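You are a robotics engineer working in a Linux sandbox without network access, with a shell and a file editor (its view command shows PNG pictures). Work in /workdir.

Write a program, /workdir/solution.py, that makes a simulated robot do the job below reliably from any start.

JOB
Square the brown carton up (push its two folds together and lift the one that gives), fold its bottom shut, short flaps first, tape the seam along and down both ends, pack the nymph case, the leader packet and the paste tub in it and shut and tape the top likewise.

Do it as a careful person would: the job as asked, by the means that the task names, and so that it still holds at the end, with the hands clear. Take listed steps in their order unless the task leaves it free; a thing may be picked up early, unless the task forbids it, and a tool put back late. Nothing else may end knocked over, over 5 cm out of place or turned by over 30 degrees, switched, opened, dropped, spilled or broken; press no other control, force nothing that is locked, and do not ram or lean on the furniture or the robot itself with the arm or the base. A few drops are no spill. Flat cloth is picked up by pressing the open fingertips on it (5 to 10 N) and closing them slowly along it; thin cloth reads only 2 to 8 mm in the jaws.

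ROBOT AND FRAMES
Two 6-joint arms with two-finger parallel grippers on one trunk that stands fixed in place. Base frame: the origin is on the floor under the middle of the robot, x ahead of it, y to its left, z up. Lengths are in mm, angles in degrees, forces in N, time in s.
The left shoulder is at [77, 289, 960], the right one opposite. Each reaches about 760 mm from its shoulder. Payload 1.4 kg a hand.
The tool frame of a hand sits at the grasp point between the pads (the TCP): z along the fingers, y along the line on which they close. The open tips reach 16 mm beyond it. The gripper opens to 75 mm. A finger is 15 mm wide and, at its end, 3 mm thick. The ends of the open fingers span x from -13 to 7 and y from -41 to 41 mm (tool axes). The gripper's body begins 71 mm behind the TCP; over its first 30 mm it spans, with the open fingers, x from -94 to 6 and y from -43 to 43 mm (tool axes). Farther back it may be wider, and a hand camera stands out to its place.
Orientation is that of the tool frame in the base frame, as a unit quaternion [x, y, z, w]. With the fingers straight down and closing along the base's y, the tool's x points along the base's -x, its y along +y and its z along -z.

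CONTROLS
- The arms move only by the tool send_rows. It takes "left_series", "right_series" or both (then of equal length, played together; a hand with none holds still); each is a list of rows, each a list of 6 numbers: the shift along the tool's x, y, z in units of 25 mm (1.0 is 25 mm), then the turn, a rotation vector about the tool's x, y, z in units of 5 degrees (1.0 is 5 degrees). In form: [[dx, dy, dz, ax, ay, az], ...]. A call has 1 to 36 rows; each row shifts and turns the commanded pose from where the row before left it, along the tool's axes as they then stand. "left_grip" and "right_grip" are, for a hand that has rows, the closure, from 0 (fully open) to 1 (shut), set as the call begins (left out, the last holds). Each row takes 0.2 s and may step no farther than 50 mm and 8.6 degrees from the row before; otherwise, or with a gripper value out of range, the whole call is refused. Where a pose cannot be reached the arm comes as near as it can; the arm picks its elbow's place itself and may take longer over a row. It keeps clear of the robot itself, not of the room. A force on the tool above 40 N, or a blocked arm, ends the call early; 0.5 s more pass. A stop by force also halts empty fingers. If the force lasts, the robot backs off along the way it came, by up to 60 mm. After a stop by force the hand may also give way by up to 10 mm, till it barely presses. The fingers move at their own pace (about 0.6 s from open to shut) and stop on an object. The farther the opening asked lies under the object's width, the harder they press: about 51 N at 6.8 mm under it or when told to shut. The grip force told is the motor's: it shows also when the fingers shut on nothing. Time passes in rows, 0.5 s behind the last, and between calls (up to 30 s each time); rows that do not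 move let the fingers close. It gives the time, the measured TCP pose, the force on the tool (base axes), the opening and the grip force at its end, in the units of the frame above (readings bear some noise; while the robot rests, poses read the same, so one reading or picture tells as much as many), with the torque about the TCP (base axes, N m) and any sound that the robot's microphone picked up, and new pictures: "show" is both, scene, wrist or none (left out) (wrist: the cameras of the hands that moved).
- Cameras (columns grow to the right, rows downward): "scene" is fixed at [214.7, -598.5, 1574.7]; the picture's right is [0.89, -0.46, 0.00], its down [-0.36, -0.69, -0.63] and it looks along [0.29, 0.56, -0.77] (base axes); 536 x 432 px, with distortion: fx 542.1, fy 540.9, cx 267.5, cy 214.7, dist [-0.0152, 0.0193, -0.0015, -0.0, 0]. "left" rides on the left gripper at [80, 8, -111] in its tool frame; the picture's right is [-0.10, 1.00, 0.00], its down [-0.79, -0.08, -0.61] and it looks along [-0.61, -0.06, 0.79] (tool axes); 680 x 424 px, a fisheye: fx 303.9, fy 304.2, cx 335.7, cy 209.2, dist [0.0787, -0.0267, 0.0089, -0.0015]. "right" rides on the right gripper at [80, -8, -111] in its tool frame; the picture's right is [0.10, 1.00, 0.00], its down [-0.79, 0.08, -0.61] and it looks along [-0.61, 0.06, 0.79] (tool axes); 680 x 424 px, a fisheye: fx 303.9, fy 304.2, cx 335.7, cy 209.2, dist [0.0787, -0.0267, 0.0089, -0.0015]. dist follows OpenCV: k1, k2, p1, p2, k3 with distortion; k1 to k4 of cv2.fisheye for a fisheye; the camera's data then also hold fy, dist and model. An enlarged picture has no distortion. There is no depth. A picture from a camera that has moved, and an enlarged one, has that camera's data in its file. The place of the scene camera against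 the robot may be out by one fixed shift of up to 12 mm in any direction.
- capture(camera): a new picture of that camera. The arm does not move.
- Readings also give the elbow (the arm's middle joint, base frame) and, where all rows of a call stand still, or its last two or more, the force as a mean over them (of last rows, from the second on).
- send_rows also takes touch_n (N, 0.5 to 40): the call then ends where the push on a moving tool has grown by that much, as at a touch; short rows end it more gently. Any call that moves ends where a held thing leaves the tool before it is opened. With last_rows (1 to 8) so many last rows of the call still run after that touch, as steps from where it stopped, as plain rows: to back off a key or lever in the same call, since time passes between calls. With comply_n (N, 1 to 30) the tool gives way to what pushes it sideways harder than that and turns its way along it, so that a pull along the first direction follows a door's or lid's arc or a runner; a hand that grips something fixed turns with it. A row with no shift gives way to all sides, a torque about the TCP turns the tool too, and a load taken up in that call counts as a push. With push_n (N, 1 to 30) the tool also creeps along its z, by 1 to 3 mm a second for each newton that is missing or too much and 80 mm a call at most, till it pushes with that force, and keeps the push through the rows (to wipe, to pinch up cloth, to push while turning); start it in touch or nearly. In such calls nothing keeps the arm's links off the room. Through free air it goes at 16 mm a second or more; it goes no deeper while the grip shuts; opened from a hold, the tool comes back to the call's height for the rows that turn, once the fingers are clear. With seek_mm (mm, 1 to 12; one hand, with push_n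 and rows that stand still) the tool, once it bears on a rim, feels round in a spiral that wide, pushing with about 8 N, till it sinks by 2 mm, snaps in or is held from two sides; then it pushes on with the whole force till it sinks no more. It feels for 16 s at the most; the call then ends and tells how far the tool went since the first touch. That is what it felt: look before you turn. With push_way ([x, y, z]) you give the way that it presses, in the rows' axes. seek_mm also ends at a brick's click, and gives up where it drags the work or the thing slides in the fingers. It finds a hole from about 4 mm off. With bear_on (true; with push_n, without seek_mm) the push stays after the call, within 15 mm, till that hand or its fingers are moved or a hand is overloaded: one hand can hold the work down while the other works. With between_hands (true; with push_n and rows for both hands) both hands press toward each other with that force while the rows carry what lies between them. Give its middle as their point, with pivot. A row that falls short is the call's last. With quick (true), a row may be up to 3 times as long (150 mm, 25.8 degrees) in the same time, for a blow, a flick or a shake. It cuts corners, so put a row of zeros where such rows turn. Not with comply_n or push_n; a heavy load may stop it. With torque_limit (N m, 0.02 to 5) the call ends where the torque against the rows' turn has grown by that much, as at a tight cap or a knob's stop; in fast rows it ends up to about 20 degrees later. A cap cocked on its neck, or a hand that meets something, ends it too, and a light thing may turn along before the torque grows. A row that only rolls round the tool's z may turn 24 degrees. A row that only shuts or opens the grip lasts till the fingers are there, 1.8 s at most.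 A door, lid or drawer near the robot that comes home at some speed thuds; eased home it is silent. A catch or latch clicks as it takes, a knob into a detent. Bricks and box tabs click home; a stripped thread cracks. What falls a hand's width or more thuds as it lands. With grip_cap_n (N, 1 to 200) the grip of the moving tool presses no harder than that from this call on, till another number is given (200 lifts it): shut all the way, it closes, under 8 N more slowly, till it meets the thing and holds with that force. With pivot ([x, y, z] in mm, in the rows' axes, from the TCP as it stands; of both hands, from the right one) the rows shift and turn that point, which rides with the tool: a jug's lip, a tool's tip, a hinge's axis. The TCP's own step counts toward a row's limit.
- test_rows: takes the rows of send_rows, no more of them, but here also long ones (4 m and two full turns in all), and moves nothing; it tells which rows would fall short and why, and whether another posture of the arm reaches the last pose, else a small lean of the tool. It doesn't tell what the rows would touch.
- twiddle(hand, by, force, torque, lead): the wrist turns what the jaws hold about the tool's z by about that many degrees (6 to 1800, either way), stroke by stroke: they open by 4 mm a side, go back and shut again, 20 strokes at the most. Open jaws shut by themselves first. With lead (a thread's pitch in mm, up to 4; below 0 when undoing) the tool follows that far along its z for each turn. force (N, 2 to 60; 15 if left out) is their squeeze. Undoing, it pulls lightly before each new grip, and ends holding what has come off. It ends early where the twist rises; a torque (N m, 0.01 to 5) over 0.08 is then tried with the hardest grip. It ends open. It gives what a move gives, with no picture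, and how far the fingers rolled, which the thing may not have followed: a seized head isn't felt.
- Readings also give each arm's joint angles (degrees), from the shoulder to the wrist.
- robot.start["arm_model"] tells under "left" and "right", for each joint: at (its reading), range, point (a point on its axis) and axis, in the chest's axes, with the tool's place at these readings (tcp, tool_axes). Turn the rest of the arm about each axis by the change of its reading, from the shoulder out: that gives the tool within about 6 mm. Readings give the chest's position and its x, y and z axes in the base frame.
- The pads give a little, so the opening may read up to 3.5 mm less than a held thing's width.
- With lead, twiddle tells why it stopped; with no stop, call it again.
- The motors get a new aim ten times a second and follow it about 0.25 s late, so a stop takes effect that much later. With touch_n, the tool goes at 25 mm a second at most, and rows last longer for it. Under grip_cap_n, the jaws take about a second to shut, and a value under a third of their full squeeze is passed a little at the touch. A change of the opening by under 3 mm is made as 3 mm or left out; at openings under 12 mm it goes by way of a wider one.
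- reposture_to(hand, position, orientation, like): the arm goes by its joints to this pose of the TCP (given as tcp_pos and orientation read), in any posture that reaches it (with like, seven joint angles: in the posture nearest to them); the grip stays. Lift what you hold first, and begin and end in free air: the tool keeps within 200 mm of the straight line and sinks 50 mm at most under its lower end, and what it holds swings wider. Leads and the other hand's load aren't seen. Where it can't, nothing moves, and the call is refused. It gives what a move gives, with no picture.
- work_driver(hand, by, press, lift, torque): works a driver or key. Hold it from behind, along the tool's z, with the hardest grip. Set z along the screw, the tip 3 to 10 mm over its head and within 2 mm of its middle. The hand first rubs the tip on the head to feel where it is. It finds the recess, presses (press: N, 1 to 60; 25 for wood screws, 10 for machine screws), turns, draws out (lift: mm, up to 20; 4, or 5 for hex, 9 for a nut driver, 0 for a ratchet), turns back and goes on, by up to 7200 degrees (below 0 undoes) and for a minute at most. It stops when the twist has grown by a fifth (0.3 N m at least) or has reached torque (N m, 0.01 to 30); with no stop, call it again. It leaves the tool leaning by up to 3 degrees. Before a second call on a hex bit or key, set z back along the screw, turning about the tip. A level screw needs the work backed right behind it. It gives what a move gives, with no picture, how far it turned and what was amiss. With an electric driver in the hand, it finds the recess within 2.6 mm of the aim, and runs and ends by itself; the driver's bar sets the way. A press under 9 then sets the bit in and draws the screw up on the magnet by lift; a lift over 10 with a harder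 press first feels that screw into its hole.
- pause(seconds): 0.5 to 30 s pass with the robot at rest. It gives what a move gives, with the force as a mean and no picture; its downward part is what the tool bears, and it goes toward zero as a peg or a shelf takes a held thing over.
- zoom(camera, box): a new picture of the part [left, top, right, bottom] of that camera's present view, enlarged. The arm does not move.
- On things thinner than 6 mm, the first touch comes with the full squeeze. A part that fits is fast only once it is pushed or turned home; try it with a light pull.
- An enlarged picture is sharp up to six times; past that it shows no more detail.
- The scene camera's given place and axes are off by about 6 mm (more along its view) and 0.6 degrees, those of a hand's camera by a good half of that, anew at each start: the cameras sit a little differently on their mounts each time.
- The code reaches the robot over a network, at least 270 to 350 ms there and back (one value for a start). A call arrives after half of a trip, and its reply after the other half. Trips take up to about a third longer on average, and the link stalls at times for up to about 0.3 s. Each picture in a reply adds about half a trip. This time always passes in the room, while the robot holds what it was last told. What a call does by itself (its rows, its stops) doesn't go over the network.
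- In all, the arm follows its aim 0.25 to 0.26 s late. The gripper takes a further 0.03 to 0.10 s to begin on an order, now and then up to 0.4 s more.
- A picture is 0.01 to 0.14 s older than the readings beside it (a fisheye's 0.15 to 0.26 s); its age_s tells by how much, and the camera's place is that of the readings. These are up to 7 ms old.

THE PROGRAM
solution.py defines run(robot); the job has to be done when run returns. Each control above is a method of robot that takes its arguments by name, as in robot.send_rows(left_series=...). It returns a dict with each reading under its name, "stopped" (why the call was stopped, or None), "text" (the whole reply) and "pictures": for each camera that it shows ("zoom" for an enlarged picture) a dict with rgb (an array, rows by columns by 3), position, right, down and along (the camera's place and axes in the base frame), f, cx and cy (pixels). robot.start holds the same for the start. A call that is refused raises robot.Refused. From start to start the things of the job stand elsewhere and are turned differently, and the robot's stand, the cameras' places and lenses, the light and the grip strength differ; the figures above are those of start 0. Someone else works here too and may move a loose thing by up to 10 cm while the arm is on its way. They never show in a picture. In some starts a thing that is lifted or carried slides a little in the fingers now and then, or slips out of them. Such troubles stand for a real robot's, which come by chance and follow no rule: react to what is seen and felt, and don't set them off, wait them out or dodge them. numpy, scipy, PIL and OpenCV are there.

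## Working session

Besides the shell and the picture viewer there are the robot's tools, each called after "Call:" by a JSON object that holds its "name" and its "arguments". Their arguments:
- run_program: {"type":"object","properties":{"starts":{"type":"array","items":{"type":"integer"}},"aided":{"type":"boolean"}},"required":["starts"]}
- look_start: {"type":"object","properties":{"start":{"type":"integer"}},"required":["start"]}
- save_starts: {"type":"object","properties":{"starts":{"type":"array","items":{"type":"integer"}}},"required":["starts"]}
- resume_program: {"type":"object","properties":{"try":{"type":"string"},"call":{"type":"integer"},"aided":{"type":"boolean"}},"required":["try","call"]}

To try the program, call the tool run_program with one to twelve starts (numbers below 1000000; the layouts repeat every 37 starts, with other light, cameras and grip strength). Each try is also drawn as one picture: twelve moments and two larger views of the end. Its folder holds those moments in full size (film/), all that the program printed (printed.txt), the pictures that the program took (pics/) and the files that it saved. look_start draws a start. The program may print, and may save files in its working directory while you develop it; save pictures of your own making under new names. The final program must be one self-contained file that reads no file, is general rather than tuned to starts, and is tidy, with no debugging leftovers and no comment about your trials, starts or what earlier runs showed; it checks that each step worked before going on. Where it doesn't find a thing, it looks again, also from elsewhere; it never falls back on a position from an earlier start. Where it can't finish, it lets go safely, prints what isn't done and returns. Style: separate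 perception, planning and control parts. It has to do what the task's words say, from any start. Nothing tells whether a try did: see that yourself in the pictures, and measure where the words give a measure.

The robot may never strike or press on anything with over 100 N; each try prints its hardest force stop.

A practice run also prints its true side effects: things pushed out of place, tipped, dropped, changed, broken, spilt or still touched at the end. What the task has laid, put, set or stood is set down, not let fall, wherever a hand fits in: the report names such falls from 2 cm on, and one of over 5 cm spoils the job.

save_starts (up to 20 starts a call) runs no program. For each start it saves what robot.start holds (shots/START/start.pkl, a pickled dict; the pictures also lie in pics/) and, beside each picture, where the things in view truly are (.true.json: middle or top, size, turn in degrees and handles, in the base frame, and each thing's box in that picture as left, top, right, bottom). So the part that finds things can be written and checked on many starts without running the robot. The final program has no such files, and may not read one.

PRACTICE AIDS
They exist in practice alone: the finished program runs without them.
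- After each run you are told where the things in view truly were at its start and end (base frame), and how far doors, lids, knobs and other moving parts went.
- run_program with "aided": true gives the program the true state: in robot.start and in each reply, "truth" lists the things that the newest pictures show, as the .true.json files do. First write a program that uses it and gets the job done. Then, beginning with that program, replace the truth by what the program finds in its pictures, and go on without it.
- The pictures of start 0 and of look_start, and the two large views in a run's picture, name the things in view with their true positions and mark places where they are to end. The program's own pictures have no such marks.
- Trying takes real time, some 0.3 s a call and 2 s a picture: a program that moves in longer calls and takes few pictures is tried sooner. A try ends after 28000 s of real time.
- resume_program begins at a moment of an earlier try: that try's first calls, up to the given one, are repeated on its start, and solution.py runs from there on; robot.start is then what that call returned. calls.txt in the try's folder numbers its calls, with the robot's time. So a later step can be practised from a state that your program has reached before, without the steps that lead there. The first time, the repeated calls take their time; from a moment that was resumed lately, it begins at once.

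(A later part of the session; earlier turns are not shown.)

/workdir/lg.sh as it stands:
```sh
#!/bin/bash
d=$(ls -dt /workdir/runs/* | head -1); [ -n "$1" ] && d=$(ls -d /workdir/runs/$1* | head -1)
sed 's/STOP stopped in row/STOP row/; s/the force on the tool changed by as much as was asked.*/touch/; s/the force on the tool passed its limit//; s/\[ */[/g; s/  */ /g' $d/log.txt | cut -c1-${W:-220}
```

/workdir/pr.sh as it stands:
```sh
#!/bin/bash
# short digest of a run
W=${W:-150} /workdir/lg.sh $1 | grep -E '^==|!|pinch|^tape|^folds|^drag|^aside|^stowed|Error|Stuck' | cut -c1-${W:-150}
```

```bash
cd /workdir && wc -l dev/*.py solution.py && ./pr.sh 094_start5 | tail -40
```

```text
    69 dev/base.py
   136 dev/cam.py
     4 dev/exp.py
   199 dev/eyes.py
   254 dev/fit.py
   176 dev/geo.py
   899 dev/job.py
    87 dev/log.py
    22 dev/main.py
    55 dev/mot.py
   364 dev/plan.py
     2 dev/resume.py
   203 dev/rig.py
    92 dev/shapes.py
    41 dev/spy.py
    29 dev/sq.py
    18 dev/stub.py
    32 dev/things.py
    15 dev/x.py
  2520 solution.py
  5217 total
== 0 make room for the carton
 > find v0 nymph None! [298 0.73 0.21] [-16 0.25 0.43] [20 0.40 0.31]
tape ground 295.0 630.0 0,0,0,1,0,3,0 0,0,0,5,-1,0,1
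drag leader packet 566,-212,744 -59,-10,0 22
aside leader packet 524,-223,744 yaw141 379,-558,744 yaw141 30
drag nymph case 679,-244,743 -79,14,0 29
drag nymph case 619,-232,743 -99,14,0 17
== 1 square the carton up
folds 326 327
folds 326 298
== 2 stand it bottom up
pinch 2.6
== 3 lay the tape gun ready
== 4 shut and tape the bottom
tape [True True True]
tape seen [100. 100. 100.] ['92,102', '42,110', '50,58']
== 5 turn the carton over
pinch 2.4
== 6 pack the items
stowed nymph case -4,54,-19 True
 > find v77 leader None! [307 0.95 0.45] [39 0.46 0.16] [-18 0.22 0.03]
 > find v79 leader None! [308 0.94 0.47] [61 0.54 0.44] [56 0.56 0.19]
 > find v81 leader None! [109 0.62 0.47] [68 0.59 0.46] [-30 0.17 0.02]
 > find v83 leader None! [304 0.95 0.44] [53 0.54 0.16] [304 0.95 0.44]
 > find v85 leader None! [103 0.55 0.50] [135 0.65 0.21] [54 0.59 0.18]
 > find v87 leader None! [109 0.58 0.46] [87 0.62 0.44] [56 0.55 0.18]
 > find v89 leader None! [300 0.95 0.42] [-21 0.27 0.09] [19 0.60 0.00]
 > find v91 leader None! [305 0.95 0.46] [305 0.95 0.46] [68 0.57 0.45]
!! Traceback (most recent call last):
 raise Stuck(f'the {name} could not be picked up')
<run_path>.Stuck: the leader packet could not be picked up
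```

```bash
cd /workdir && cat dev/job.py
```

```text
# ---------------------------------------------------------------- control: the steps of the job

SHUT = {h: 1.0 for h in HANDS}


def closure(width):
    return float(np.clip(1 - width / 75, 0, 1))


class Bench:
    """Knows where things are and looks again when they are needed."""

    def __init__(self, rig):
        self.rig = rig
        self.ground = self.flat = self.gun = self.carton = self.spot = None
        self.items, self.views = {}, []

    def watch(self, poses):
        with contextlib.suppress(Stuck):
            self.rig.travel(poses, {h: 0.0 for h in poses})
            for hand in poses:
                self.rig.anchor(hand)
        return [self.rig.view(h) for h in poses]

    def overview(self, stations, hands=HANDS):
        return [view for station in stations for view in self.watch({h: surveying(h, *station) for h in hands})]

    def survey(self):
        views, found = [], dict.fromkeys(LOOKS)
        for stations in OVERVIEWS:
            views += self.overview(stations)
            found = {name: find(views, name, guess) for name, guess in found.items()}
            missing = [name for name, T in found.items() if T is None]
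            if not missing:
                break
        else:
            raise Stuck(f'the {missing[0]} is not to be seen')
        self.ground = Ground(views, found)
        self.flat, self.gun, self.items = found.pop(FLAT), found.pop(GUN), found
        self.spot = work_spot(self.ground.edge, self.ground.back)

    def gun_footprint(self):
        return apply(self.gun, GUN_OUTLINE)[:, :2]

    def see(self, what, finder, target, hands=HANDS):
        """Looks at a place, then from elsewhere, then over the whole table, till the finder gives a result."""
        looks = [(self.watch, poses) for poses in viewpoints(hands, target)]
        for look, *how in looks + [(self.overview, stations, hands) for stations in OVERVIEWS]:
            self.views = look(*how)
            found = finder(self.views)
            if found is not None:
                return found
        raise Stuck(f'the {what} is not to be seen')

    def see_lying(self, name, guess, hands):
        return self.see(name, lambda views: find(views, name, guess), apply(guess, MIDDLE[name]), hands)

    def see_flat(self):
        self.flat = self.see_lying(FLAT, self.flat, HANDS)
        return self.flat

    def see_gun(self):
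        self.gun = self.see_lying(GUN, self.gun, ('left',))
        return self.gun

    def see_item(self, name):
        self.items[name] = self.see_lying(name, self.items[name], ('right',))
        return self.items[name]

    def see_squared(self):
        """Tells whether the flat carton has become a tube."""
        tube = Carton(lying_tube(self.flat))
        found = self.see('carton', lambda views: fit_carton(views, tube) or find(views, FLAT, self.flat), pos(tube.pose) + 30 * Z)
        if isinstance(found, Carton):
            self.flat, self.carton = None, found
        return self.flat is None

    def see_carton(self, *others, **changes):
        """Finds the carton as it should be after these changes, or else in one of the other states."""
        guesses = self.carton._replace(**changes), *others

        def finder(views):
            return next(filter(None, (fit_carton(views, guess) for guess in guesses)), None)

        self.carton = self.see('carton', finder, pos(guesses[0].pose) + 30 * Z)
        return self.carton

    def see_tape(self):
        """The share of the near end, the seam and the far end that shows tape, once the carton has been seen."""
        C = self.carton.pose
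        behind = watching('left', apply(C, (HALF_LONG, 0, 20)), heading(C[:3, 0]) - 125, 55, 260)
        return tape_seen(self.views + self.watch({'left': behind}), self.carton)

    def room(self, points, beside=()):
        """How far these points lie from the table's edge and from all that stands on it but the things named."""
        others = [footprint(A, SIZE[n]) for n, A in self.items.items() if n not in beside]
        if self.flat is not None and 'carton' not in beside:
            others.append(footprint(self.flat, FLAT_SIZE))
        if self.carton is not None:
            others.append(footprint(self.carton.pose, (220, 160)))
        return min([self.ground.room(points)] + [distance(points, other) for other in others])


class Items:
    """Handles the three items with the right hand."""

    def __init__(self, rig, bench):
        self.rig, self.bench = rig, bench
        self.held = None

    def outline(self, name):
        return footprint(self.bench.items[name], SIZE[name])

    def way_in(self, name, beside):
        """The way for dragging an item, which keeps off the mat's edge if it can."""
        def room(points):
            return min(self.bench.room(points, beside), 8 if self.bench.ground.on_mat(points) else 99)

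        return drag_way(name, self.bench.items[name], room)

    def drag_nearer(self, name):
        """Draws an item that is too far to grasp toward the arm, with the fingertips on its top."""
        rig, A = self.rig, self.bench.items[name]
        v = self.way_in(name, [name])
        v /= math.ceil(np.linalg.norm(v) / 150)
        log('drag', name, I(pos(A)), I(v), round(self.bench.room(self.outline(name) + v[:2], [name])))  #DEV
        rig.travel({'right': drag_pose(name, A, v, 60)}, {'right': 1})
        rig.settle({'right': drag_pose(name, A, v, 15)})
        rig.drag({'right': [drag_pose(name, shifted(A, t * v), v) for t in np.linspace(0, 1, 7)]}, 7)
        self.bench.items[name] = shifted(A, v)

    def pick(self, name, offset=0.0):
        """Takes an item; returns the hand's pose in the item's frame."""
        rig, bench, width = self.rig, self.bench, SIZE[name][1]
        A = bench.see_item(name)
        for _ in range(8):
            G = item_grasp(name, A, offset)
            if G is None:
                self.drag_nearer(name)
                A = bench.see_item(name)
                continue
            rig.travel({'right': up(G, 60)}, {'right': 0})
            rig.settle({'right': up(G, 45)}, tries=1)
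            seen = find([rig.view('right')], name, A)
            if seen is None:
                rig.lift('right', 80)
                A = bench.see_item(name)
                continue
            moved, A = gap(A, seen), seen
            bench.items[name] = A
            if moved[0] > 20 or moved[1] > 15 or item_grasp(name, A, offset) is None:
                continue
            G = A @ min(item_grasps(name, offset), key=lambda T: gap(A @ T, G)[1])
            rig.settle({'right': up(G, 22)}, tries=1)
            if not rig.go('right', G, step=10) and abs(rig.grip('right', 1, 25) - width) < 6:
                rig.go('right', up(G, 45), step=15)
                if self.holding(name):
                    self.held = name, A, inv(A) @ G
                    return inv(A) @ G
            rig.grip('right', 0)
            rig.lift('right', 70)
            A = bench.see_item(name)
        raise Stuck(f'the {name} could not be picked up')

    def holding(self, name):
        return abs(self.rig.width('right') - SIZE[name][1]) < 6

    def carry(self, name, *stations):
        """Carries the held item through these poses; tells whether it is still held."""
        for T in stations:
            self.rig.go('right', *by_joints('right', self.rig.aim('right'), T), step=25)
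            if not self.holding(name):
                self.bench.items[name][:2, 3] = tip_of(self.rig.pose('right'))[:2]
                self.held = None
                self.rig.lift('right', 40)
                return False
        return True

    def place_for(self, name, zone, grasp):
        """A place outside the zone for an item, and the room round it."""
        def room(points):
            return min(self.bench.room(points, [name]), distance(points, zone))

        return free_place(name, self.bench.items[name], grasp, room)

    def set_down(self, name, B, grasp):
        rig = self.rig
        if self.carry(name, up(B @ grasp, 45)):
            rig.settle({'right': up(B @ grasp, 15)}, tries=1)
            rig.go('right', up(B @ grasp, -3), step=8)
            self.bench.items[name], self.held = B, None
            rig.grip('right', 0)
            rig.go('right', up(B @ grasp, 45))
            rig.lift('right', 35)

    def put_down(self):
        if self.held:
            self.set_down(*self.held)

    def set_aside(self, name, zone):
        grasp = self.pick(name)
        B, _ = self.place_for(name, zone, grasp)
        log('aside', name, show(self.bench.items[name]), show(B), round(_))  #DEV
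        self.set_down(name, B, grasp)

    def clear(self, zone):
        """Brings all items within reach, but away from where the carton will be handled."""
        bench, items, moved = self.bench, self.bench.items, set()
        for _ in range(22):
            names = sorted(items, key=lambda n: np.linalg.norm(pos(items[n]) - shoulder('right')))
            grasps = {n: item_grasp(n, items[n], STOWAGE[n][0]) for n in names}
            near, far = [n for n in names if grasps[n] is not None], [n for n in names if grasps[n] is None]
            needed = [zone]
            for k, n in enumerate(far):
                v = self.way_in(n, near + far[:k + 1])
                needed += [self.outline(n) + t * v[:2] for t in np.linspace(0, 1, 6)]
            needed = np.vstack(needed)
            blocking = [n for n in near if distance(self.outline(n), needed) < 12]
            if blocking:
                name = blocking[0]
                if self.place_for(name, needed, inv(items[name]) @ grasps[name])[1] < 18:
                    name = next((n for n in near if n != name and n not in moved), name)
                self.set_aside(name, needed)
                moved.add(name)
            elif far:
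                name = far[0]
                bench.see_item(name)
                self.drag_nearer(name)
            else:
                return
            bench.see_item(name)
        raise Stuck('the items could not be brought within reach and out of the way')

    def lower(self, name):
        """Lowers the held item into the carton; tells whether it has come to rest there or has left the fingers."""
        rig, bench = self.rig, self.bench
        depth = STOWAGE[name][3] + SIZE[name][2] - GRIP_DEPTH
        rig.settle({'right': stowing_pose(name, bench.carton.pose, 150)}, tries=1, step=15)
        bench.carton = follow_carton(rig.view('right'), bench.carton)[0] or bench.carton
        C = bench.carton.pose
        if not rig.go('right', *[stowing_pose(name, C, z) for z in (150, 110, 66)], step=15, touch_n=14):
            rig.settle({'right': stowing_pose(name, C, 66)})
            if not rig.go('right', *[stowing_pose(name, C, z) for z in (30, depth + 10)], step=10, touch_n=14):
                rig.touch('right', -16 * Z, 5)
        return rig.tip('right', C)[2] < depth + 30 or not self.holding(name)

    def leave_inside(self, name):
        """Lets go and withdraws upward; tells whether the item lies in the carton."""
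        rig, carton, set_down = self.rig, self.bench.carton, self.holding(name)
        tip, self.held = rig.tip('right', carton.pose), None
        log('stowed', name, I(tip), set_down)  #DEV
        if np.linalg.norm(tip[:2]) > 150:
            return False
        rig.grip('right', closure(SIZE[name][1] + 10))
        rig.go('right', *[stowing_pose(name, carton.pose, z) for z in (30, 100, 150) if z > min(tip[2], 140)], step=20)
        return set_down or lies_inside(rig.view('right'), carton, name)

    def stow(self, name):
        """Lays an item on the carton's middle strip, which the short flaps leave free."""
        rig, bench, packed = self.rig, self.bench, False
        for _ in range(4):
            C = bench.carton.pose
            rig.travel({'left': parked('left')})
            grasp = self.pick(name, STOWAGE[name][0])
            over = stowing_pose(name, C, 150)
            beside = [reachable('right', tip_at(vec(C[0, 3] + 5, C[1, 3] - 195, z), rig.aim('right')[:3, :3]))
                      for z in (TABLE + 75, tip_of(over)[2])]
            if not self.carry(name, *beside, over) or any(self.lower(name) for _ in range(3)):
                packed = self.leave_inside(name)
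            elif self.carry(name, over, *beside[::-1]):
                self.set_down(name, bench.items[name], grasp)
            if not packed:
                rig.lift('right', max(0.0, over[2, 3] - rig.aim('right')[2, 3]))
            bench.see_carton()
            if packed:
                del bench.items[name]
                return
        raise Stuck(f'the {name} could not be packed')


class Gun:
    """Handles the tape gun with the left hand."""

    def __init__(self, rig, bench):
        self.rig, self.bench = rig, bench
        self.home = self.ready = self.frame = None
        self.in_hand = self.blind = False
        self.free_trim = np.eye(4)
        self.bias, self.slip, self.laid = np.zeros(4), np.zeros(3), np.zeros(3, bool)

    def take(self, grasp):
        """Grips the gun where it was last seen; tells whether that worked."""
        rig, bench, U = self.rig, self.bench, self.bench.gun
        rig.travel({'left': up(U @ grasp, 90)}, {'left': 0})
        rig.settle({'left': up(U @ grasp, 60)}, tries=1)
        seen = find([rig.view('left')], GUN, U)
        if seen is not None and gap(seen @ grasp, U @ grasp)[0] < 30:
            bench.gun = U = seen
            rig.settle({'left': up(U @ grasp, 40)}, tries=1)
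            self.free_trim = rig.trim['left']
            self.in_hand = not rig.go('left', U @ grasp, step=15) and 17 < rig.grip('left', 1) < 27
        if not self.in_hand:
            rig.grip('left', 0)
            rig.lift('left', 90)
        return self.in_hand

    def check(self, stopped):
        """Raises if the last move was stopped or has lost the gun."""
        if self.rig.width('left') < 15:
            self.in_hand = False
            self.rig.trim['left'] = self.free_trim
            raise Dropped('the tape gun slipped out of the fingers')
        if stopped:
            raise Stuck('the tape gun was stopped')

    def release(self, U, grasp):
        rig = self.rig
        rig.trim['left'] = self.free_trim
        rig.go('left', up(U @ grasp, -2), step=10)
        rig.grip('left', 0.2)
        self.in_hand, self.bench.gun = False, U
        rig.go('left', up(U @ grasp, 50), reachable('left', up(U @ grasp, 110)))

    def bearing(self, U, grasp):
        return loaded('left', U @ grasp, [(GUN_WEIGHT * Z, apply(U, (-130, 48, 0)))])

    def lay(self, goal):
        """Moves the lying gun to another place on the table."""
        rig, bench = self.rig, self.bench
        for _ in range(8):
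            off = gap(bench.see_gun() @ pose(GUN_MIDDLE), goal @ pose(GUN_MIDDLE))
            if off[0] < 22 and off[1] < 10:
                return
            grasp, way = gun_move(bench.ground.back, bench.gun, goal)
            if grasp is None:
< truncated lines 336-591 >
...able(h, fold_pose(h, F, SIDE[h] * (FOLD + 25), 190)) for h in HANDS})
        if opened and F[1, 3] < 50:
            ends = ((hinge[0] - 90, 170), (hinge[0] - 90, 50), (-40 - F[1, 3], 50), (-65 - F[1, 3], 60), (-80 - F[1, 3], 190))
            rig.go('right', *[fold_pose('right', F, y, z) for y, z in ends], step=15)
        return opened

    def crease_corners(self, F, hinge):
        """Holds the walls well past upright, twice, so that they spring back to square."""
        for _ in range(2):
            self.rig.go('right', *[wall_pose(F, hinge, a) for a in np.linspace(65, 118, 11)])
            self.rig.wait(30)
            snap(self.rig, 'max')  #DEV
            self.rig.go('right', *[fold_pose('right', F, hinge[0] + y, z) for y, z in ((55, 170), (-90, 175), (-90, 120))], step=15)
            snap(self.rig, 'rest')  #DEV

    def square(self):
        for height in (8.0, 6.5, 9.5, 7.5, 5.0, 11.0, 8.5):
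            if self.open_folds(self.fetch_flat(), height) and self.bench.see_squared():
                return
        raise Stuck('the carton did not square up')

    def let_go(self):
        """The right hand leaves the long flap that it pinches."""
        rig = self.rig
        rig.grip('right', 0.5)
        rig.go('right', backed(rig.aim('right'), 70), up(backed(rig.aim('right'), 70), 40))

    def raise_tube(self):
        """Stands the tube on its top flaps, turned ahead by as much as the folding turns it back."""
        rig, bench = self.rig, self.bench
        L, C = bench.carton.pose @ pose((bench.carton.offset(), 0, 0)), shifted(self.place(ON_FLAPS, 12), vec(-8, -20, 0))
        rig.travel({'right': up(L @ FLAP_ENTRY, 55)}, {'right': 0.1})
        rig.settle({'right': up(L @ FLAP_ENTRY, 20)}, tries=1)
        rig.go('right', L @ FLAP_ENTRY, L @ upper_flap_grasp(25), step=12, turn=5)
        rig.grip('right', 1)
        log('pinch', rig.width('right'))  #DEV
        lifted = shifted(L, vec(0, 10, 50))
        path = [blend(lifted, up(C, 25), t) @ upper_flap_grasp(25 - 25 * t) for t in np.linspace(0, 1, 8)]
        states = [bench.carton, Carton(C @ pose((15, 0, 0)), 12.0)]
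        if rig.pinching('right'):
            rig.go('right', path[0], step=10)
            rig.go('right', *path, step=20, turn=5)
        if rig.pinching('right'):
            rig.settle({'right': up(C, 18) @ upper_flap_grasp(0)}, tries=1)
            rig.go('right', C @ upper_flap_grasp(0), step=8)
            states.reverse()
        self.let_go()
        bench.carton = states[0]
        bench.see_carton(states[1])

    def stand_up(self):
        for _ in range(4):
            self.raise_tube()
            if self.bench.carton.standing():
                return
        raise Stuck('the carton could not be stood up')

    def align(self, within=(13, 3.5)):
        """Slides the carton back to the work spot between both hands, if it has wandered off."""
        rig, bench = self.rig, self.bench

        def clamp(C, *how):
            return {h: sliding_pose(h, C, *how) for h in HANDS}

        for _ in range(3):
            C = bench.carton.pose
            goal = self.place(C[2, 3])
            if gap(C, goal)[0] < within[0] and gap(C, goal)[1] < within[1]:
                return
            rig.travel(clamp(C, 0, 45, 110), SHUT)
            rig.settle(clamp(C, 0, 18), tries=1, step=20)
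            rig.move(clamp(C), step=6)
            rig.follow({h: [clamp(blend(C, goal, t), 8)[h] for t in np.linspace(0, 1, 4)] for h in HANDS}, step=8, turn=3)
            left, right = (rig.tip(h, goal) for h in HANDS)
            missed = placed((left[0] + right[0]) / 2 + 15, (left[1] + right[1]) / 2, 0, heading(left - right) - 90)
            rig.move(clamp(goal @ inv(missed), 8), step=6, turn=3)
            rig.follow({h: [clamp(goal, 0, 22)[h], clamp(goal, 0, 50, 120)[h]] for h in HANDS}, step=15)
            bench.see_carton(pose=goal)

    def splay(self):
        """Bends the long flaps outward, so that the short ones pass between them."""
        rig, C = self.rig, self.bench.carton.pose

        def tips(y, z):
            return {h: splay_pose(h, C, y, z) for h in HANDS}

        rig.travel(tips(52, 150), SHUT)
        rig.settle(tips(52, 135), tries=1)
        for y, z, step in ((52, 96, 12), (84, 96, 6), (58, 100, 10), (58, 160, 30)):
            rig.move(tips(y, z), step=step)
        self.bench.see_carton()

    def start_shorts(self):
        """Bends the short flaps in one by one from above, as a squeeze would collapse the loose tube."""
        rig, bench = self.rig, self.bench
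        for k, end in enumerate((1, -1)):
            for _ in range(4):
                carton = bench.carton
                first = min(carton.shorts[k], 0)
                if carton.shorts[k] > 22:
                    break
                rig.travel({'left': starting_pose(carton, end, first, lift=45, inward=-12), 'right': parked('right')}, SHUT)
                rig.settle({'left': starting_pose(carton, end, first, lift=22, inward=-12)}, tries=1)
                presses = zip((first + 5, 12, 20, 30, 45, 60, 72), (3, 5, 6, 6, 6, 6, 6))
                if not rig.go('left', *[starting_pose(carton, end, a, f, inward=5) for a, f in presses], step=4):
                    rig.wait(5)
                    rig.go('left', *[starting_pose(carton, end, a) for a in (60, 45, 30)], step=15)
                rig.go('left', starting_pose(carton, end, 25, lift=50), step=15)
                squared = carton.pose @ pose(R=rot(Z, -0.6 * carton.shear))
                bench.see_carton(pose=squared, shear=2.0, shorts=tuple(np.where(np.arange(2) == k, 38, carton.shorts)))
            else:
                raise Stuck('a short flap does not bend in')

    def fold_shorts(self):
        """Folds both short flaps far past level, so that they spring back no farther than level."""
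        rig, bench = self.rig, self.bench
        for _ in range(5):
            if min(bench.carton.shorts) > 85:
                return
            self.align((28, 10))
            C, now = bench.carton.pose, dict(zip(HANDS, bench.carton.shorts))
            rig.travel({h: short_pose(h, C, min(now[h], 60) - 22, lift=62) for h in HANDS}, SHUT)
            rig.settle({h: short_pose(h, C, now[h] - 22) for h in HANDS}, tries=1, step=15)
            angles = [*np.arange(min(now.values()) + 5, 141, 15), 150, 160]
            folds = {h: [short_pose(h, C, max(a, now[h]), np.interp(a, (0, 22, 75, 85, 140, 160), (0, 5.5, 5.5, 4, 4, 6))) for a in angles] for h in HANDS}
            if not rig.follow(folds, step=5):
                rig.wait(20)
                rig.follow({h: [short_pose(h, C, a) for a in (130, 105, 80, 55)] for h in HANDS}, step=15)
            rig.move({h: short_pose(h, C, 55, lift=70) for h in HANDS}, step=20)
            if min(bench.see_carton(shorts=(98.0, 98.0)).shorts) < 40:
                self.splay()
        raise Stuck('the short flaps do not stay down')

    def fold_long(self, side, now):
        """Creases a long flap from above; the left hand keeps the carton from sliding away from the first."""
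        rig, C = self.rig, self.bench.carton.pose
        backed_up, now = side < 0 and now < 15, min(now, 0)
        over = long_pose(C, side, now, lift=60 if side > 0 else 35, inward=-12)
        beside = sliding_pose('left', C, 0, 18)
        aside = [reachable('left', shifted(beside, v)) for v in (vec(15, 80, 25), vec(30, 170, 130))]
        rig.travel({'left': aside[1] if backed_up else parked('left'), 'right': over}, SHUT)
        if backed_up:
            rig.go('left', aside[0])
            rig.settle({'left': beside}, tries=1, step=20)
            rig.go('left', sliding_pose('left', C, 0, 1), step=8)
        rig.settle({'right': long_pose(C, side, now, lift=22, inward=-12)}, tries=1)
        start = ((now + 2, 2), (now / 2 + 5, 4), (12, 6), (20, 8), (30, 8))
        rest = ((45, 8), (60, 8), (75, 8), (90, 8)) if side < 0 else ((45, 8), (60, 11), (72, 12), (82, 12))
        for presses in (start, rest):
            if rig.go('right', *[long_pose(C, side, a, f, inward=5 * (0 < a < (99 if side < 0 else 40))) for a, f in presses], step=8):
                break
            if backed_up and presses is start:
                rig.go('left', beside, *aside)
        rig.wait(5)
        rig.go('right', reachable('right', long_pose(C, side, 90, lift=85)), step=15)

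    def gather_longs(self):
        """Squeezes the long flaps toward each other, as one that leans far outward does not yield to a press from above."""
        rig, C = self.rig, self.bench.carton.pose

        def tips(clear, lift):
            return {h: sliding_pose(h, C, 0, clear, lift) for h in HANDS}

        rig.travel(tips(60, 130), SHUT)
        rig.settle(tips(50, 78), tries=1)
        rig.move(tips(-34, 76), step=6)
        rig.wait(5)
        rig.follow({h: [tips(20, 78)[h], tips(50, 130)[h]] for h in HANDS}, step=15)
        self.bench.see_carton(longs=(5.0, 5.0))

    def fold_longs(self):
        bench = self.bench
        for _ in range(7):
            left, right = bench.carton.longs
            if min(left, right) >= 38:
                return
            self.align((28, 10))
            if min(left, right) < -10 and max(left, right) < 20:
                self.gather_longs()
                continue
            self.fold_long(*((-1, right) if right < 38 else (1, left)))
            bench.see_carton(longs=(left if right < 38 else 50.0, 50.0))
        raise Stuck('the long flaps do not fold in')

    def hold_longs(self):
        """Holds both long flaps down with the right hand; tells whether they are level."""
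        rig, bench, C = self.rig, self.bench, self.bench.carton.pose
        aside = watching('left', pos(C) + 50 * Z, -62, 55, 450)
        rig.travel({'left': aside, 'right': hold_pose(C, 130, 38)}, {'right': 1})
        rig.settle({'right': hold_pose(C, 110, 38)}, tries=1)
        rig.go('right', *[hold_pose(C, *p) for p in ((80, 35, 8), (65, 28, 12), (55, 18, 14), (49, 18, 14))], step=8)
        held = fit_carton([rig.view(h) for h in HANDS], bench.carton._replace(longs=(90.0, 90.0)))
        bench.carton = held or bench.carton
        return held is not None and held.shut()

    def tape_seam(self):
        """One go at taping."""
        rig, gun = self.rig, self.gun
        gun.lay_ready()
        try:
            if self.hold_longs() and gun.take(TAPING_GRASP):
                gun.tape()
                gun.put_down()
        except Dropped:
            rig.lift('left', 40)
        except Stuck:
            log('! tape', traceback.format_exc()[-400:].replace('\n', ' '))  #DEV
            gun.retreat()
            gun.put_down()
        if rig.tip('right', self.bench.carton.pose)[2] < 100:
            rig.lift('right', 110, step=20)

    def close_end(self):
        self.fold_shorts()
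        heard = self.gun.laid = np.zeros(3, bool)
        for _ in range(4):
            self.fold_longs()
            self.align()
            self.tape_seam()
            if self.bench.see_carton(longs=(90.0, 90.0) if heard[1] else (55.0, 55.0)).shut():
                seen = self.bench.see_tape()
                if np.where(np.isnan(seen), heard, seen > np.where(heard, 0.4, 0.75)).all():
                    return
        raise Stuck('the tape does not hold the seam')

    def close_bottom(self):
        self.start_shorts()
        self.close_end()

    def tip_over(self):
        """Tips the carton onto its far end with both hands."""
        rig, bench = self.rig, self.bench
        self.align((28, 10))
        C, (x, y, _) = bench.carton.pose, bench.spot
        end = placed(min(max(x - 25, 385), bench.ground.back - 181), y, TABLE, 5)

        def clamp(angle, force=0.0, clear=0.0, lift=0.0):
            return {h: up(clamp_pose(h, C, end, angle, force, clear), lift) for h in HANDS}

        rig.travel(clamp(0, 0, 18, 50), SHUT)
        rig.settle(clamp(0, 0, 18), tries=1, step=15)
        rig.move(clamp(0), step=5)
        angles = (0, 5, 10, 15, 22, 30, 38, 45, 52, 60, 66, 72, 78, 84, 90)
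        rig.follow({h: [clamp(a, 12)[h] for a in angles] for h in HANDS}, step=8, turn=4)
        rig.move(clamp(90, 0, 18), step=6)
        rig.move({h: reachable(h, T) for h, T in clamp(90, 0, 40, 60).items()})
        lying = end @ pose((LONG_HINGE + FLAP, 0, 103.5), rot(Y, -90))
        bench.see_carton(bench.carton, **Carton(lying, legs=90.0)._asdict())

    def set_upright(self):
        """Stands the carton from its end onto its bottom, with the left hand on a flap."""
        rig, bench = self.rig, self.bench
        N, C = swung(bench.carton.pose, -22), self.place(ON_BOTTOM)
        grasp = side_flap_grasp(N, C)
        rig.travel({'left': up(N @ backed(grasp, 48), 120), 'right': parked('right')}, {'left': 0.1})
        rig.settle({'left': N @ backed(grasp, 48)}, tries=1)
        rig.settle({'left': N @ grasp}, tries=1, step=12)
        rig.grip('left', 1)
        log('pinch', rig.width('left'))  #DEV
        states = [bench.carton, bench.carton._replace(pose=C)]
        if rig.pinching('left'):
            rig.go('left', *[righting(N, C, t) @ grasp for t in np.linspace(0, 1, 9)], step=15, turn=5)
        if rig.pinching('left'):
            rig.settle({'left': righting(N, C, 1) @ grasp}, tries=1)
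            rig.go('left', C @ grasp, step=6)
            states.reverse()
        rig.grip('left', 0.5)
        rig.go('left', backed(rig.aim('left'), 45))
        bench.carton = states[0]
        bench.see_carton(states[1])

    def turn_over(self):
        for _ in range(7):
            if not self.bench.carton.legs:
                self.tip_over()
            elif not self.bench.carton.standing():
                self.set_upright()
            else:
                return
        raise Stuck('the carton could not be turned over')

    def pack(self):
        self.splay()
        for name in (CASE, PACKET, TUB):
            self.items.stow(name)
        self.align()

    def withdraw(self):
        """Sets down what is held, lets go and parks both hands."""
        rig = self.rig
        for hand, put_down in (('right', self.items.put_down), ('left', self.gun.put_down)):
            with contextlib.suppress(Stuck):
                put_down()
            rig.grip(hand, 0.1)
            rig.lift(hand, np.clip(TABLE + 260 - rig.aim(hand)[2, 3], 0, 150))
            with contextlib.suppress(Stuck):
                rig.travel({hand: parked(hand)})

    def steps(self):
        return [('make room for the carton', self.make_room),
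                ('square the carton up', self.square),
                ('stand it bottom up', self.stand_up),
                ('lay the tape gun ready', self.gun.lay_ready),
                ('shut and tape the bottom', self.close_bottom),
                ('turn the carton over', self.turn_over),
                ('pack the items', self.pack),
                ('shut and tape the top', self.close_end),
                ('put the tape gun back', lambda: self.gun.lay(self.gun.home))]
```

```bash
cd /workdir && sed -n 330,595p dev/job.py
```

```text
        for _ in range(8):
            off = gap(bench.see_gun() @ pose(GUN_MIDDLE), goal @ pose(GUN_MIDDLE))
            if off[0] < 22 and off[1] < 10:
                return
            grasp, way = gun_move(bench.ground.back, bench.gun, goal)
            if grasp is None:
                raise Stuck('the tape gun lies out of reach')
            if self.take(grasp):
                way = gun_way(bench.ground.back, bench.gun, up(way[-1], -12))
                rig.go('left', *[self.bearing(U, grasp) for U in way], step=20, turn=5)
                self.release(up(rig.aim('left') @ inv(grasp), -12) if rig.last['stopped'] else up(way[-1], -12), grasp)
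        raise Stuck('the tape gun could not be laid in place')

    def lay_ready(self):
        if self.home is None:
            self.home = self.bench.see_gun()
            self.ready = gun_ready(self.bench.ground.edge, self.bench.ground.back, self.home)
        self.lay(self.ready)

    def carry(self, *stations):
        for T in stations:
            self.check(self.rig.go('left', *by_joints('left', self.rig.aim('left'), T), step=20, turn=6))

    def roller(self, C):
        """Where the readings put the roller on the carton, and the gun's pitch."""
        U = inv(C) @ self.rig.pose('left') @ inv(TAPING_GRASP)
        return np.r_[pos(U), heading((-U[0, 0], -U[2, 0]))]

    def to(self, C, x, z, pitch, push=(0, 0), step=8.0, pressed=None, within=None):
        """Moves the roller in the seam's plane; what it misses across the push is made up next time."""
        goal, free = vec(x, 0, z, pitch), vec(pressed != 'wall', 1, pressed != 'top', 1)
        for _ in range(1 if within is None else 5):
            aim = goal + self.bias
            self.check(self.rig.go('left', taping_pose(C, aim[:3], aim[3], push), step=step, turn=4))
            missed = goal - self.roller(C)
            if np.abs((1 - free) * missed).max() > 22:
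                raise RanOff('the roller has run off the carton')
            self.bias = np.clip(self.bias + 0.6 * free * missed, -35, 35)
            if pressed == 'top':
                self.bias[2] += np.clip(self.rig.last['left_force'][2] + push[1] + 2, -4, 8)
            if within is None or np.abs(free * missed)[:3].max() < within:
                return
        if np.abs(free * missed)[:3].max() > 2 * within + 3:
            raise Stuck('the roller is held up')

    def sighted(self, resting=True, in_view=True):
        """The carton's frame, shifted so that the readings give the roller's true place in it."""
        rig, bench = self.rig, self.bench
        carton, fit = follow_carton(rig.view('right'), bench.carton)
        if carton is None and self.blind:
            raise Stuck('the carton has not stayed in place')
        bench.carton, self.blind = carton or bench.carton, carton is None
        C, U = bench.carton.pose, shifted(rig.true_pose('left') @ inv(TAPING_GRASP), self.slip)
        if resting:
            U[2, 3] = C[2, 3] + SHUT_FACE + ROLLER - 1
        seen = find_roller(fit, U, resting) if carton and in_view else None
        spy_roller(rig, C, U, seen)  #DEV
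        seen = pos(U) if seen is None else seen
        self.slip += seen - pos(U)
        self.frame = shifted(C, pos(rig.pose('left') @ inv(TAPING_GRASP)) - seen)
        return self.frame

    def tape(self):
        """Lays one strip up the near end, along the seam and down the far end, and cuts it.

        Notes for each of these three parts whether the tape was heard to run off the roll.
        """
        self.bias, self.slip, self.blind = np.zeros(4), vec(0, 0, 3), False
        for k, part in enumerate((self.up_near_end, self.along_seam, self.down_far_end)):
            self.laid[k] |= 'rip' in part()
        log('tape', self.laid)  #DEV

    def up_near_end(self):
        rig, C = self.rig, self.bench.carton.pose
        self.carry(self.bearing(up(self.bench.gun, 150), TAPING_GRASP), taping_pose(C, (45, 155, 120), 82))
        self.check(rig.go('left', taping_pose(C, (-95, 105, 115), 88), step=25))
        self.to(C, -85, 100, 84, step=15)
        C = self.sighted(resting=False, in_view=False)
        self.to(C, -80, 80, 82, within=6)
        C = self.sighted(resting=False)
        self.to(C, -130, 76, 80, step=12)
        self.to(C, -130, 40, 80)
        self.to(C, -129, 4, 79, step=12, within=4)
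        rig.listen()
        self.to(C, -ON_WALL, 4, 79, (4, 0), 6, 'wall')
        for z in (20, 42):
            self.to(C, -ON_WALL, z, 80, (4, 1.5), 8, 'wall')
        with contextlib.suppress(RanOff):
            self.to(C, -ON_WALL, 56, 82, (1.5, 0), 8, 'wall')
        self.to(C, -110, ON_TOP + 13, 87, within=6)
        self.to(C, -89, ON_TOP + 11, 92, within=6)
        return rig.listen()

    def along_seam(self):
        C = self.sighted(resting=False)
        for _ in range(3):
            self.to(C, -89, ON_TOP + 11, 92, within=4)
            lifted = self.bias[2]
            self.to(C, -88, ON_TOP, 92, (0, -8), 8, 'top')
            C = self.sighted()
            if abs(self.roller(C)[1]) < 9:
                break
            self.bias[2] = lifted
        for x in (-84, -56, -28):
            self.to(C if x < -80 else self.sighted(), x, ON_TOP, 92, (2.5, -8), 8, 'top')
        self.leave_seam()
        for x, pitch, *lead in ((-3, 83, 8, 0), (22, 70, 6, 2), (46, 59, 1, 6), (68, 49, -2, 4)):
            C = self.sighted(in_view=x < 0)
            self.slip += C[:3, :3] @ vec(-2, -1.3, 0)
            self.bias[1:3] += lead
            self.to(C, x, ON_TOP, pitch, (2.5, -7), 8, 'top')
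        self.steady()
        with contextlib.suppress(RanOff):
            self.to(self.sighted(), 92, ON_TOP, 40, (2.5, -6), 8, 'top')
            self.to(self.sighted(), 100, ON_TOP, 38, (2.5, -6), 8, 'top', within=9)
        self.bias[2] = lifted
        return self.rig.listen()

    def down_far_end(self):
        rig, C = self.rig, self.frame
        self.to(C, ON_WALL + 10, ON_TOP + 4, 38, within=7)
        for _ in range(3):
            self.to(C, ON_WALL + 13, 36, 38, within=6)
            rig.listen()
            self.to(C, ON_WALL, 36, 38, (-4, 0), 8, 'wall')
            self.to(C, ON_WALL, 20, 38, (-4, -1), 8, 'wall')
            if 'rip' in rig.heard:
                break
            C = self.sighted(resting=False, in_view=False)
        self.to(C, ON_WALL, 6, 38, (-4, -1), 8, 'wall')
        heard = rig.listen()
        for pitch in (45, 55, 63):
            self.to(C, ON_WALL, 6, pitch, (-4, 0), 8, 'wall')
            if rig.heard.endswith('snap'):
                break
        self.to(C, ON_WALL + 22, 12, pitch)
        self.to(C, ON_WALL + 18, 100, 72, step=20)
        rig.lift('right', 90, step=20)
        return heard

    def leave_seam(self):
        """Once the tape holds the flaps, the right hand makes way."""
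        C = self.bench.carton.pose
        self.rig.go('right', hold_pose(C, SHUT_FACE + 12, 18), step=12)
        self.rig.go('right', hold_pose(C, SHUT_FACE + 18, -90), step=20)

    def steady(self):
        """The right hand holds the carton beside the seam, against the push on the far end."""
        C = self.bench.carton.pose
        self.rig.go('right', shifted(steady_pose(C, 25), -50 * C[:3, 1]), steady_pose(C, 18), step=20)
        self.rig.go('right', steady_pose(C, 0, 12), step=10)

    def retreat(self):
        """Takes the right hand and then the roller away from the carton after a stop."""
        rig, C = self.rig, self.bench.carton.pose
        rig.go('right', up(rig.aim('right'), 25), up(shifted(rig.aim('right'), -110 * C[:3, 1]), 40), step=15)
        x, y, z, pitch = self.roller(C)
        if abs(x) < 170 and abs(y) < 90 and z < 110:
            x = np.sign(x) * (ON_WALL + 20) if abs(x) > HALF_LONG else x
            rig.go('left', taping_pose(C, (x, y, z + 12), pitch), taping_pose(C, (x, y, 110), max(pitch, 72)), step=12)
        else:
            rig.lift('left', 30)

    def put_down(self):
        if self.in_hand:
            self.carry(*[self.bearing(up(self.ready, height), TAPING_GRASP) for height in (185, 20)])
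            self.release(self.ready, TAPING_GRASP)


class Job:
    def __init__(self, robot):
        self.rig = Rig(robot)
        self.bench = Bench(self.rig)
        self.items = Items(self.rig, self.bench)
        self.gun = Gun(self.rig, self.bench)

    def place(self, z, turned=0.0):
        x, y, yaw = self.bench.spot
        return placed(x, y, z, yaw + turned)

    def flat_place(self):
        y = min(self.bench.gun_footprint()[:, 1].min() - FOLD - 130, 70)
        return placed(min(np.clip(self.bench.spot[0] + 45, 0, 445), self.bench.ground.back - 135), y, TABLE, 0)

    def make_room(self):
        self.bench.survey()
        F, goal = self.bench.flat, self.flat_place()
        swept = [footprint(blend(F, goal, t), FLAT_SIZE) for t in np.linspace(0.3, 1, 8)]
        fingers = footprint(goal @ pose((0, -FOLD - 25, 0)), (90, 60))
        self.items.clear(np.vstack(swept + [fingers, footprint(self.place(TABLE), (310, 240))]))

    def fetch_flat(self):
        """Slides the flat carton to where both hands reach its folds, with its bottom flaps near."""
        rig, goal = self.rig, self.flat_place()
        for _ in range(9):
            F = self.bench.see_flat()
            turn = -heading(F[:3, 0])
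            if gap(F, goal)[0] < 18 and abs(turn) < 6:
                return F
            turn = np.clip(turn, -50, 50)
            end = pose(pos(goal), rot(Z, turn) @ F[:3, :3])
            ahead = np.clip(372 - min(F[0, 3], goal[0, 3]) + 2 * abs(turn), -30, 38)
            at = {h: (F[:3, :3].T @ rot(Z, -turn / 2) @ vec(ahead, 92 * SIDE[h], 0))[:2] for h in HANDS}
            rig.travel({h: up(slide_pose(h, F, at[h]), 70) for h in HANDS}, SHUT)
            rig.settle({h: up(slide_pose(h, F, at[h]), 18) for h in HANDS}, tries=1)
            path = [short_of(self.bench.ground.back, blend(F, end, t), min(1, 3 * t)) for t in np.linspace(0, 1, 7)]
            level = {}
            for h in HANDS:
                first = slide_pose(h, path[0], at[h])
                rig.touch(h, pos(first) - 8 * Z - pos(rig.aim(h)))
                level[h] = np.clip(rig.aim(h)[2, 3] - first[2, 3], -8, 8)
            rig.drag({h: [up(slide_pose(h, P, at[h]), level[h]) for P in path] for h in HANDS}, 5, corrections=2)
            self.bench.flat = path[-1]
        raise Stuck('the flat carton could not be slid into reach')

    def meet_folds(self, F, height):
        """Brings the left fingertips to the foot of their fold and the right ones to the middle of theirs."""
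        rig = self.rig

        def beside(clear, z):
            return {h: fold_pose(h, F, SIDE[h] * (FOLD + clear), z[h]) for h in HANDS}

        rig.travel(beside(16, dict(left=90, right=90)), SHUT)
        rig.settle(beside(16, dict(left=18, right=18)), tries=1)
        level = {}
        for h, lift in (('left', 2.0), ('right', height)):
            rig.touch(h, -35 * Z)
            level[h] = min(rig.tip(h, F)[2], 6) + lift
            rig.nudge(h, 14 * Z)
        rig.move(beside(12, {h: level[h] + 2 for h in HANDS}), step=8)
        for inward in (4, 4, 12):
            steps = {h: Z * (level[h] - rig.tip(h, F)[2]) - inward * SIDE[h] * F[:3, 1] for h in HANDS}
            rig.move({h: shifted(rig.aim(h), steps[h]) for h in HANDS}, step=4)
        return {h: apply(inv(F), tip_of(rig.aim(h)))[1:] + (5 * SIDE[h], 0) for h in HANDS}

    def open_folds(self, F, height):
        """Pushes the two folds together, lifts the right one and leads its wall past upright."""
        rig, tips = self.rig, self.meet_folds(F, height)
        hinge = tips['right'] + (2 * HALF_SHORT, -4)

        def squeeze(hand, force, lift=0.0):
            push = -SIDE[hand] * force * F[:3, 1] - Z * (hand == 'left')
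            return pressing(hand, fold_pose(hand, F, *tips[hand] + (0, lift * (hand == 'right'))), push)

        def span():
            return np.linalg.norm(rig.tip('left', F) - rig.tip('right', F))

        rig.follow({h: [squeeze(h, *p) for p in ((5, 0), (12, 0), (18, 5), (20, 24))] for h in HANDS}, step=4, turn=2)
        held, opened = span(), False
        if held > 2 * FOLD - 35:
            rig.move({'left': squeeze('left', 12), 'right': squeeze('right', 16, 45)}, step=4, turn=2)
            log('folds', round(held), round(span()))  #DEV
            rig.move({'left': squeeze('left', 4), 'right': wall_pose(F, hinge, 45)}, step=4, turn=2)
            rig.go('right', wall_pose(F, hinge, 54), wall_pose(F, hinge, 62), step=8)
            opened = span() < held - 20
            log('folds', round(held), round(span()))  #DEV
        if opened:
            self.crease_corners(F, hinge)
        elif held > 2 * FOLD - 35:
            rig.follow({h: [squeeze(h, 10, 24), squeeze(h, 3, 3)] for h in HANDS}, step=8, turn=3)
        rig.move({h: up(shifted(rig.aim(h), 22 * SIDE[h] * F[:3, 1]), 12) for h in HANDS}, step=12)
        rig.move({h: reachable(h, fold_pose(h, F, SIDE[h] * (FOLD + 25), 190)) for h in HANDS})
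        if opened and F[1, 3] < 50:
            ends = ((hinge[0] - 90, 170), (hinge[0] - 90, 50), (-40 - F[1, 3], 50), (-65 - F[1, 3], 60), (-80 - F[1, 3], 190))
            rig.go('right', *[fold_pose('right', F, y, z) for y, z in ends], step=15)
        return opened
```

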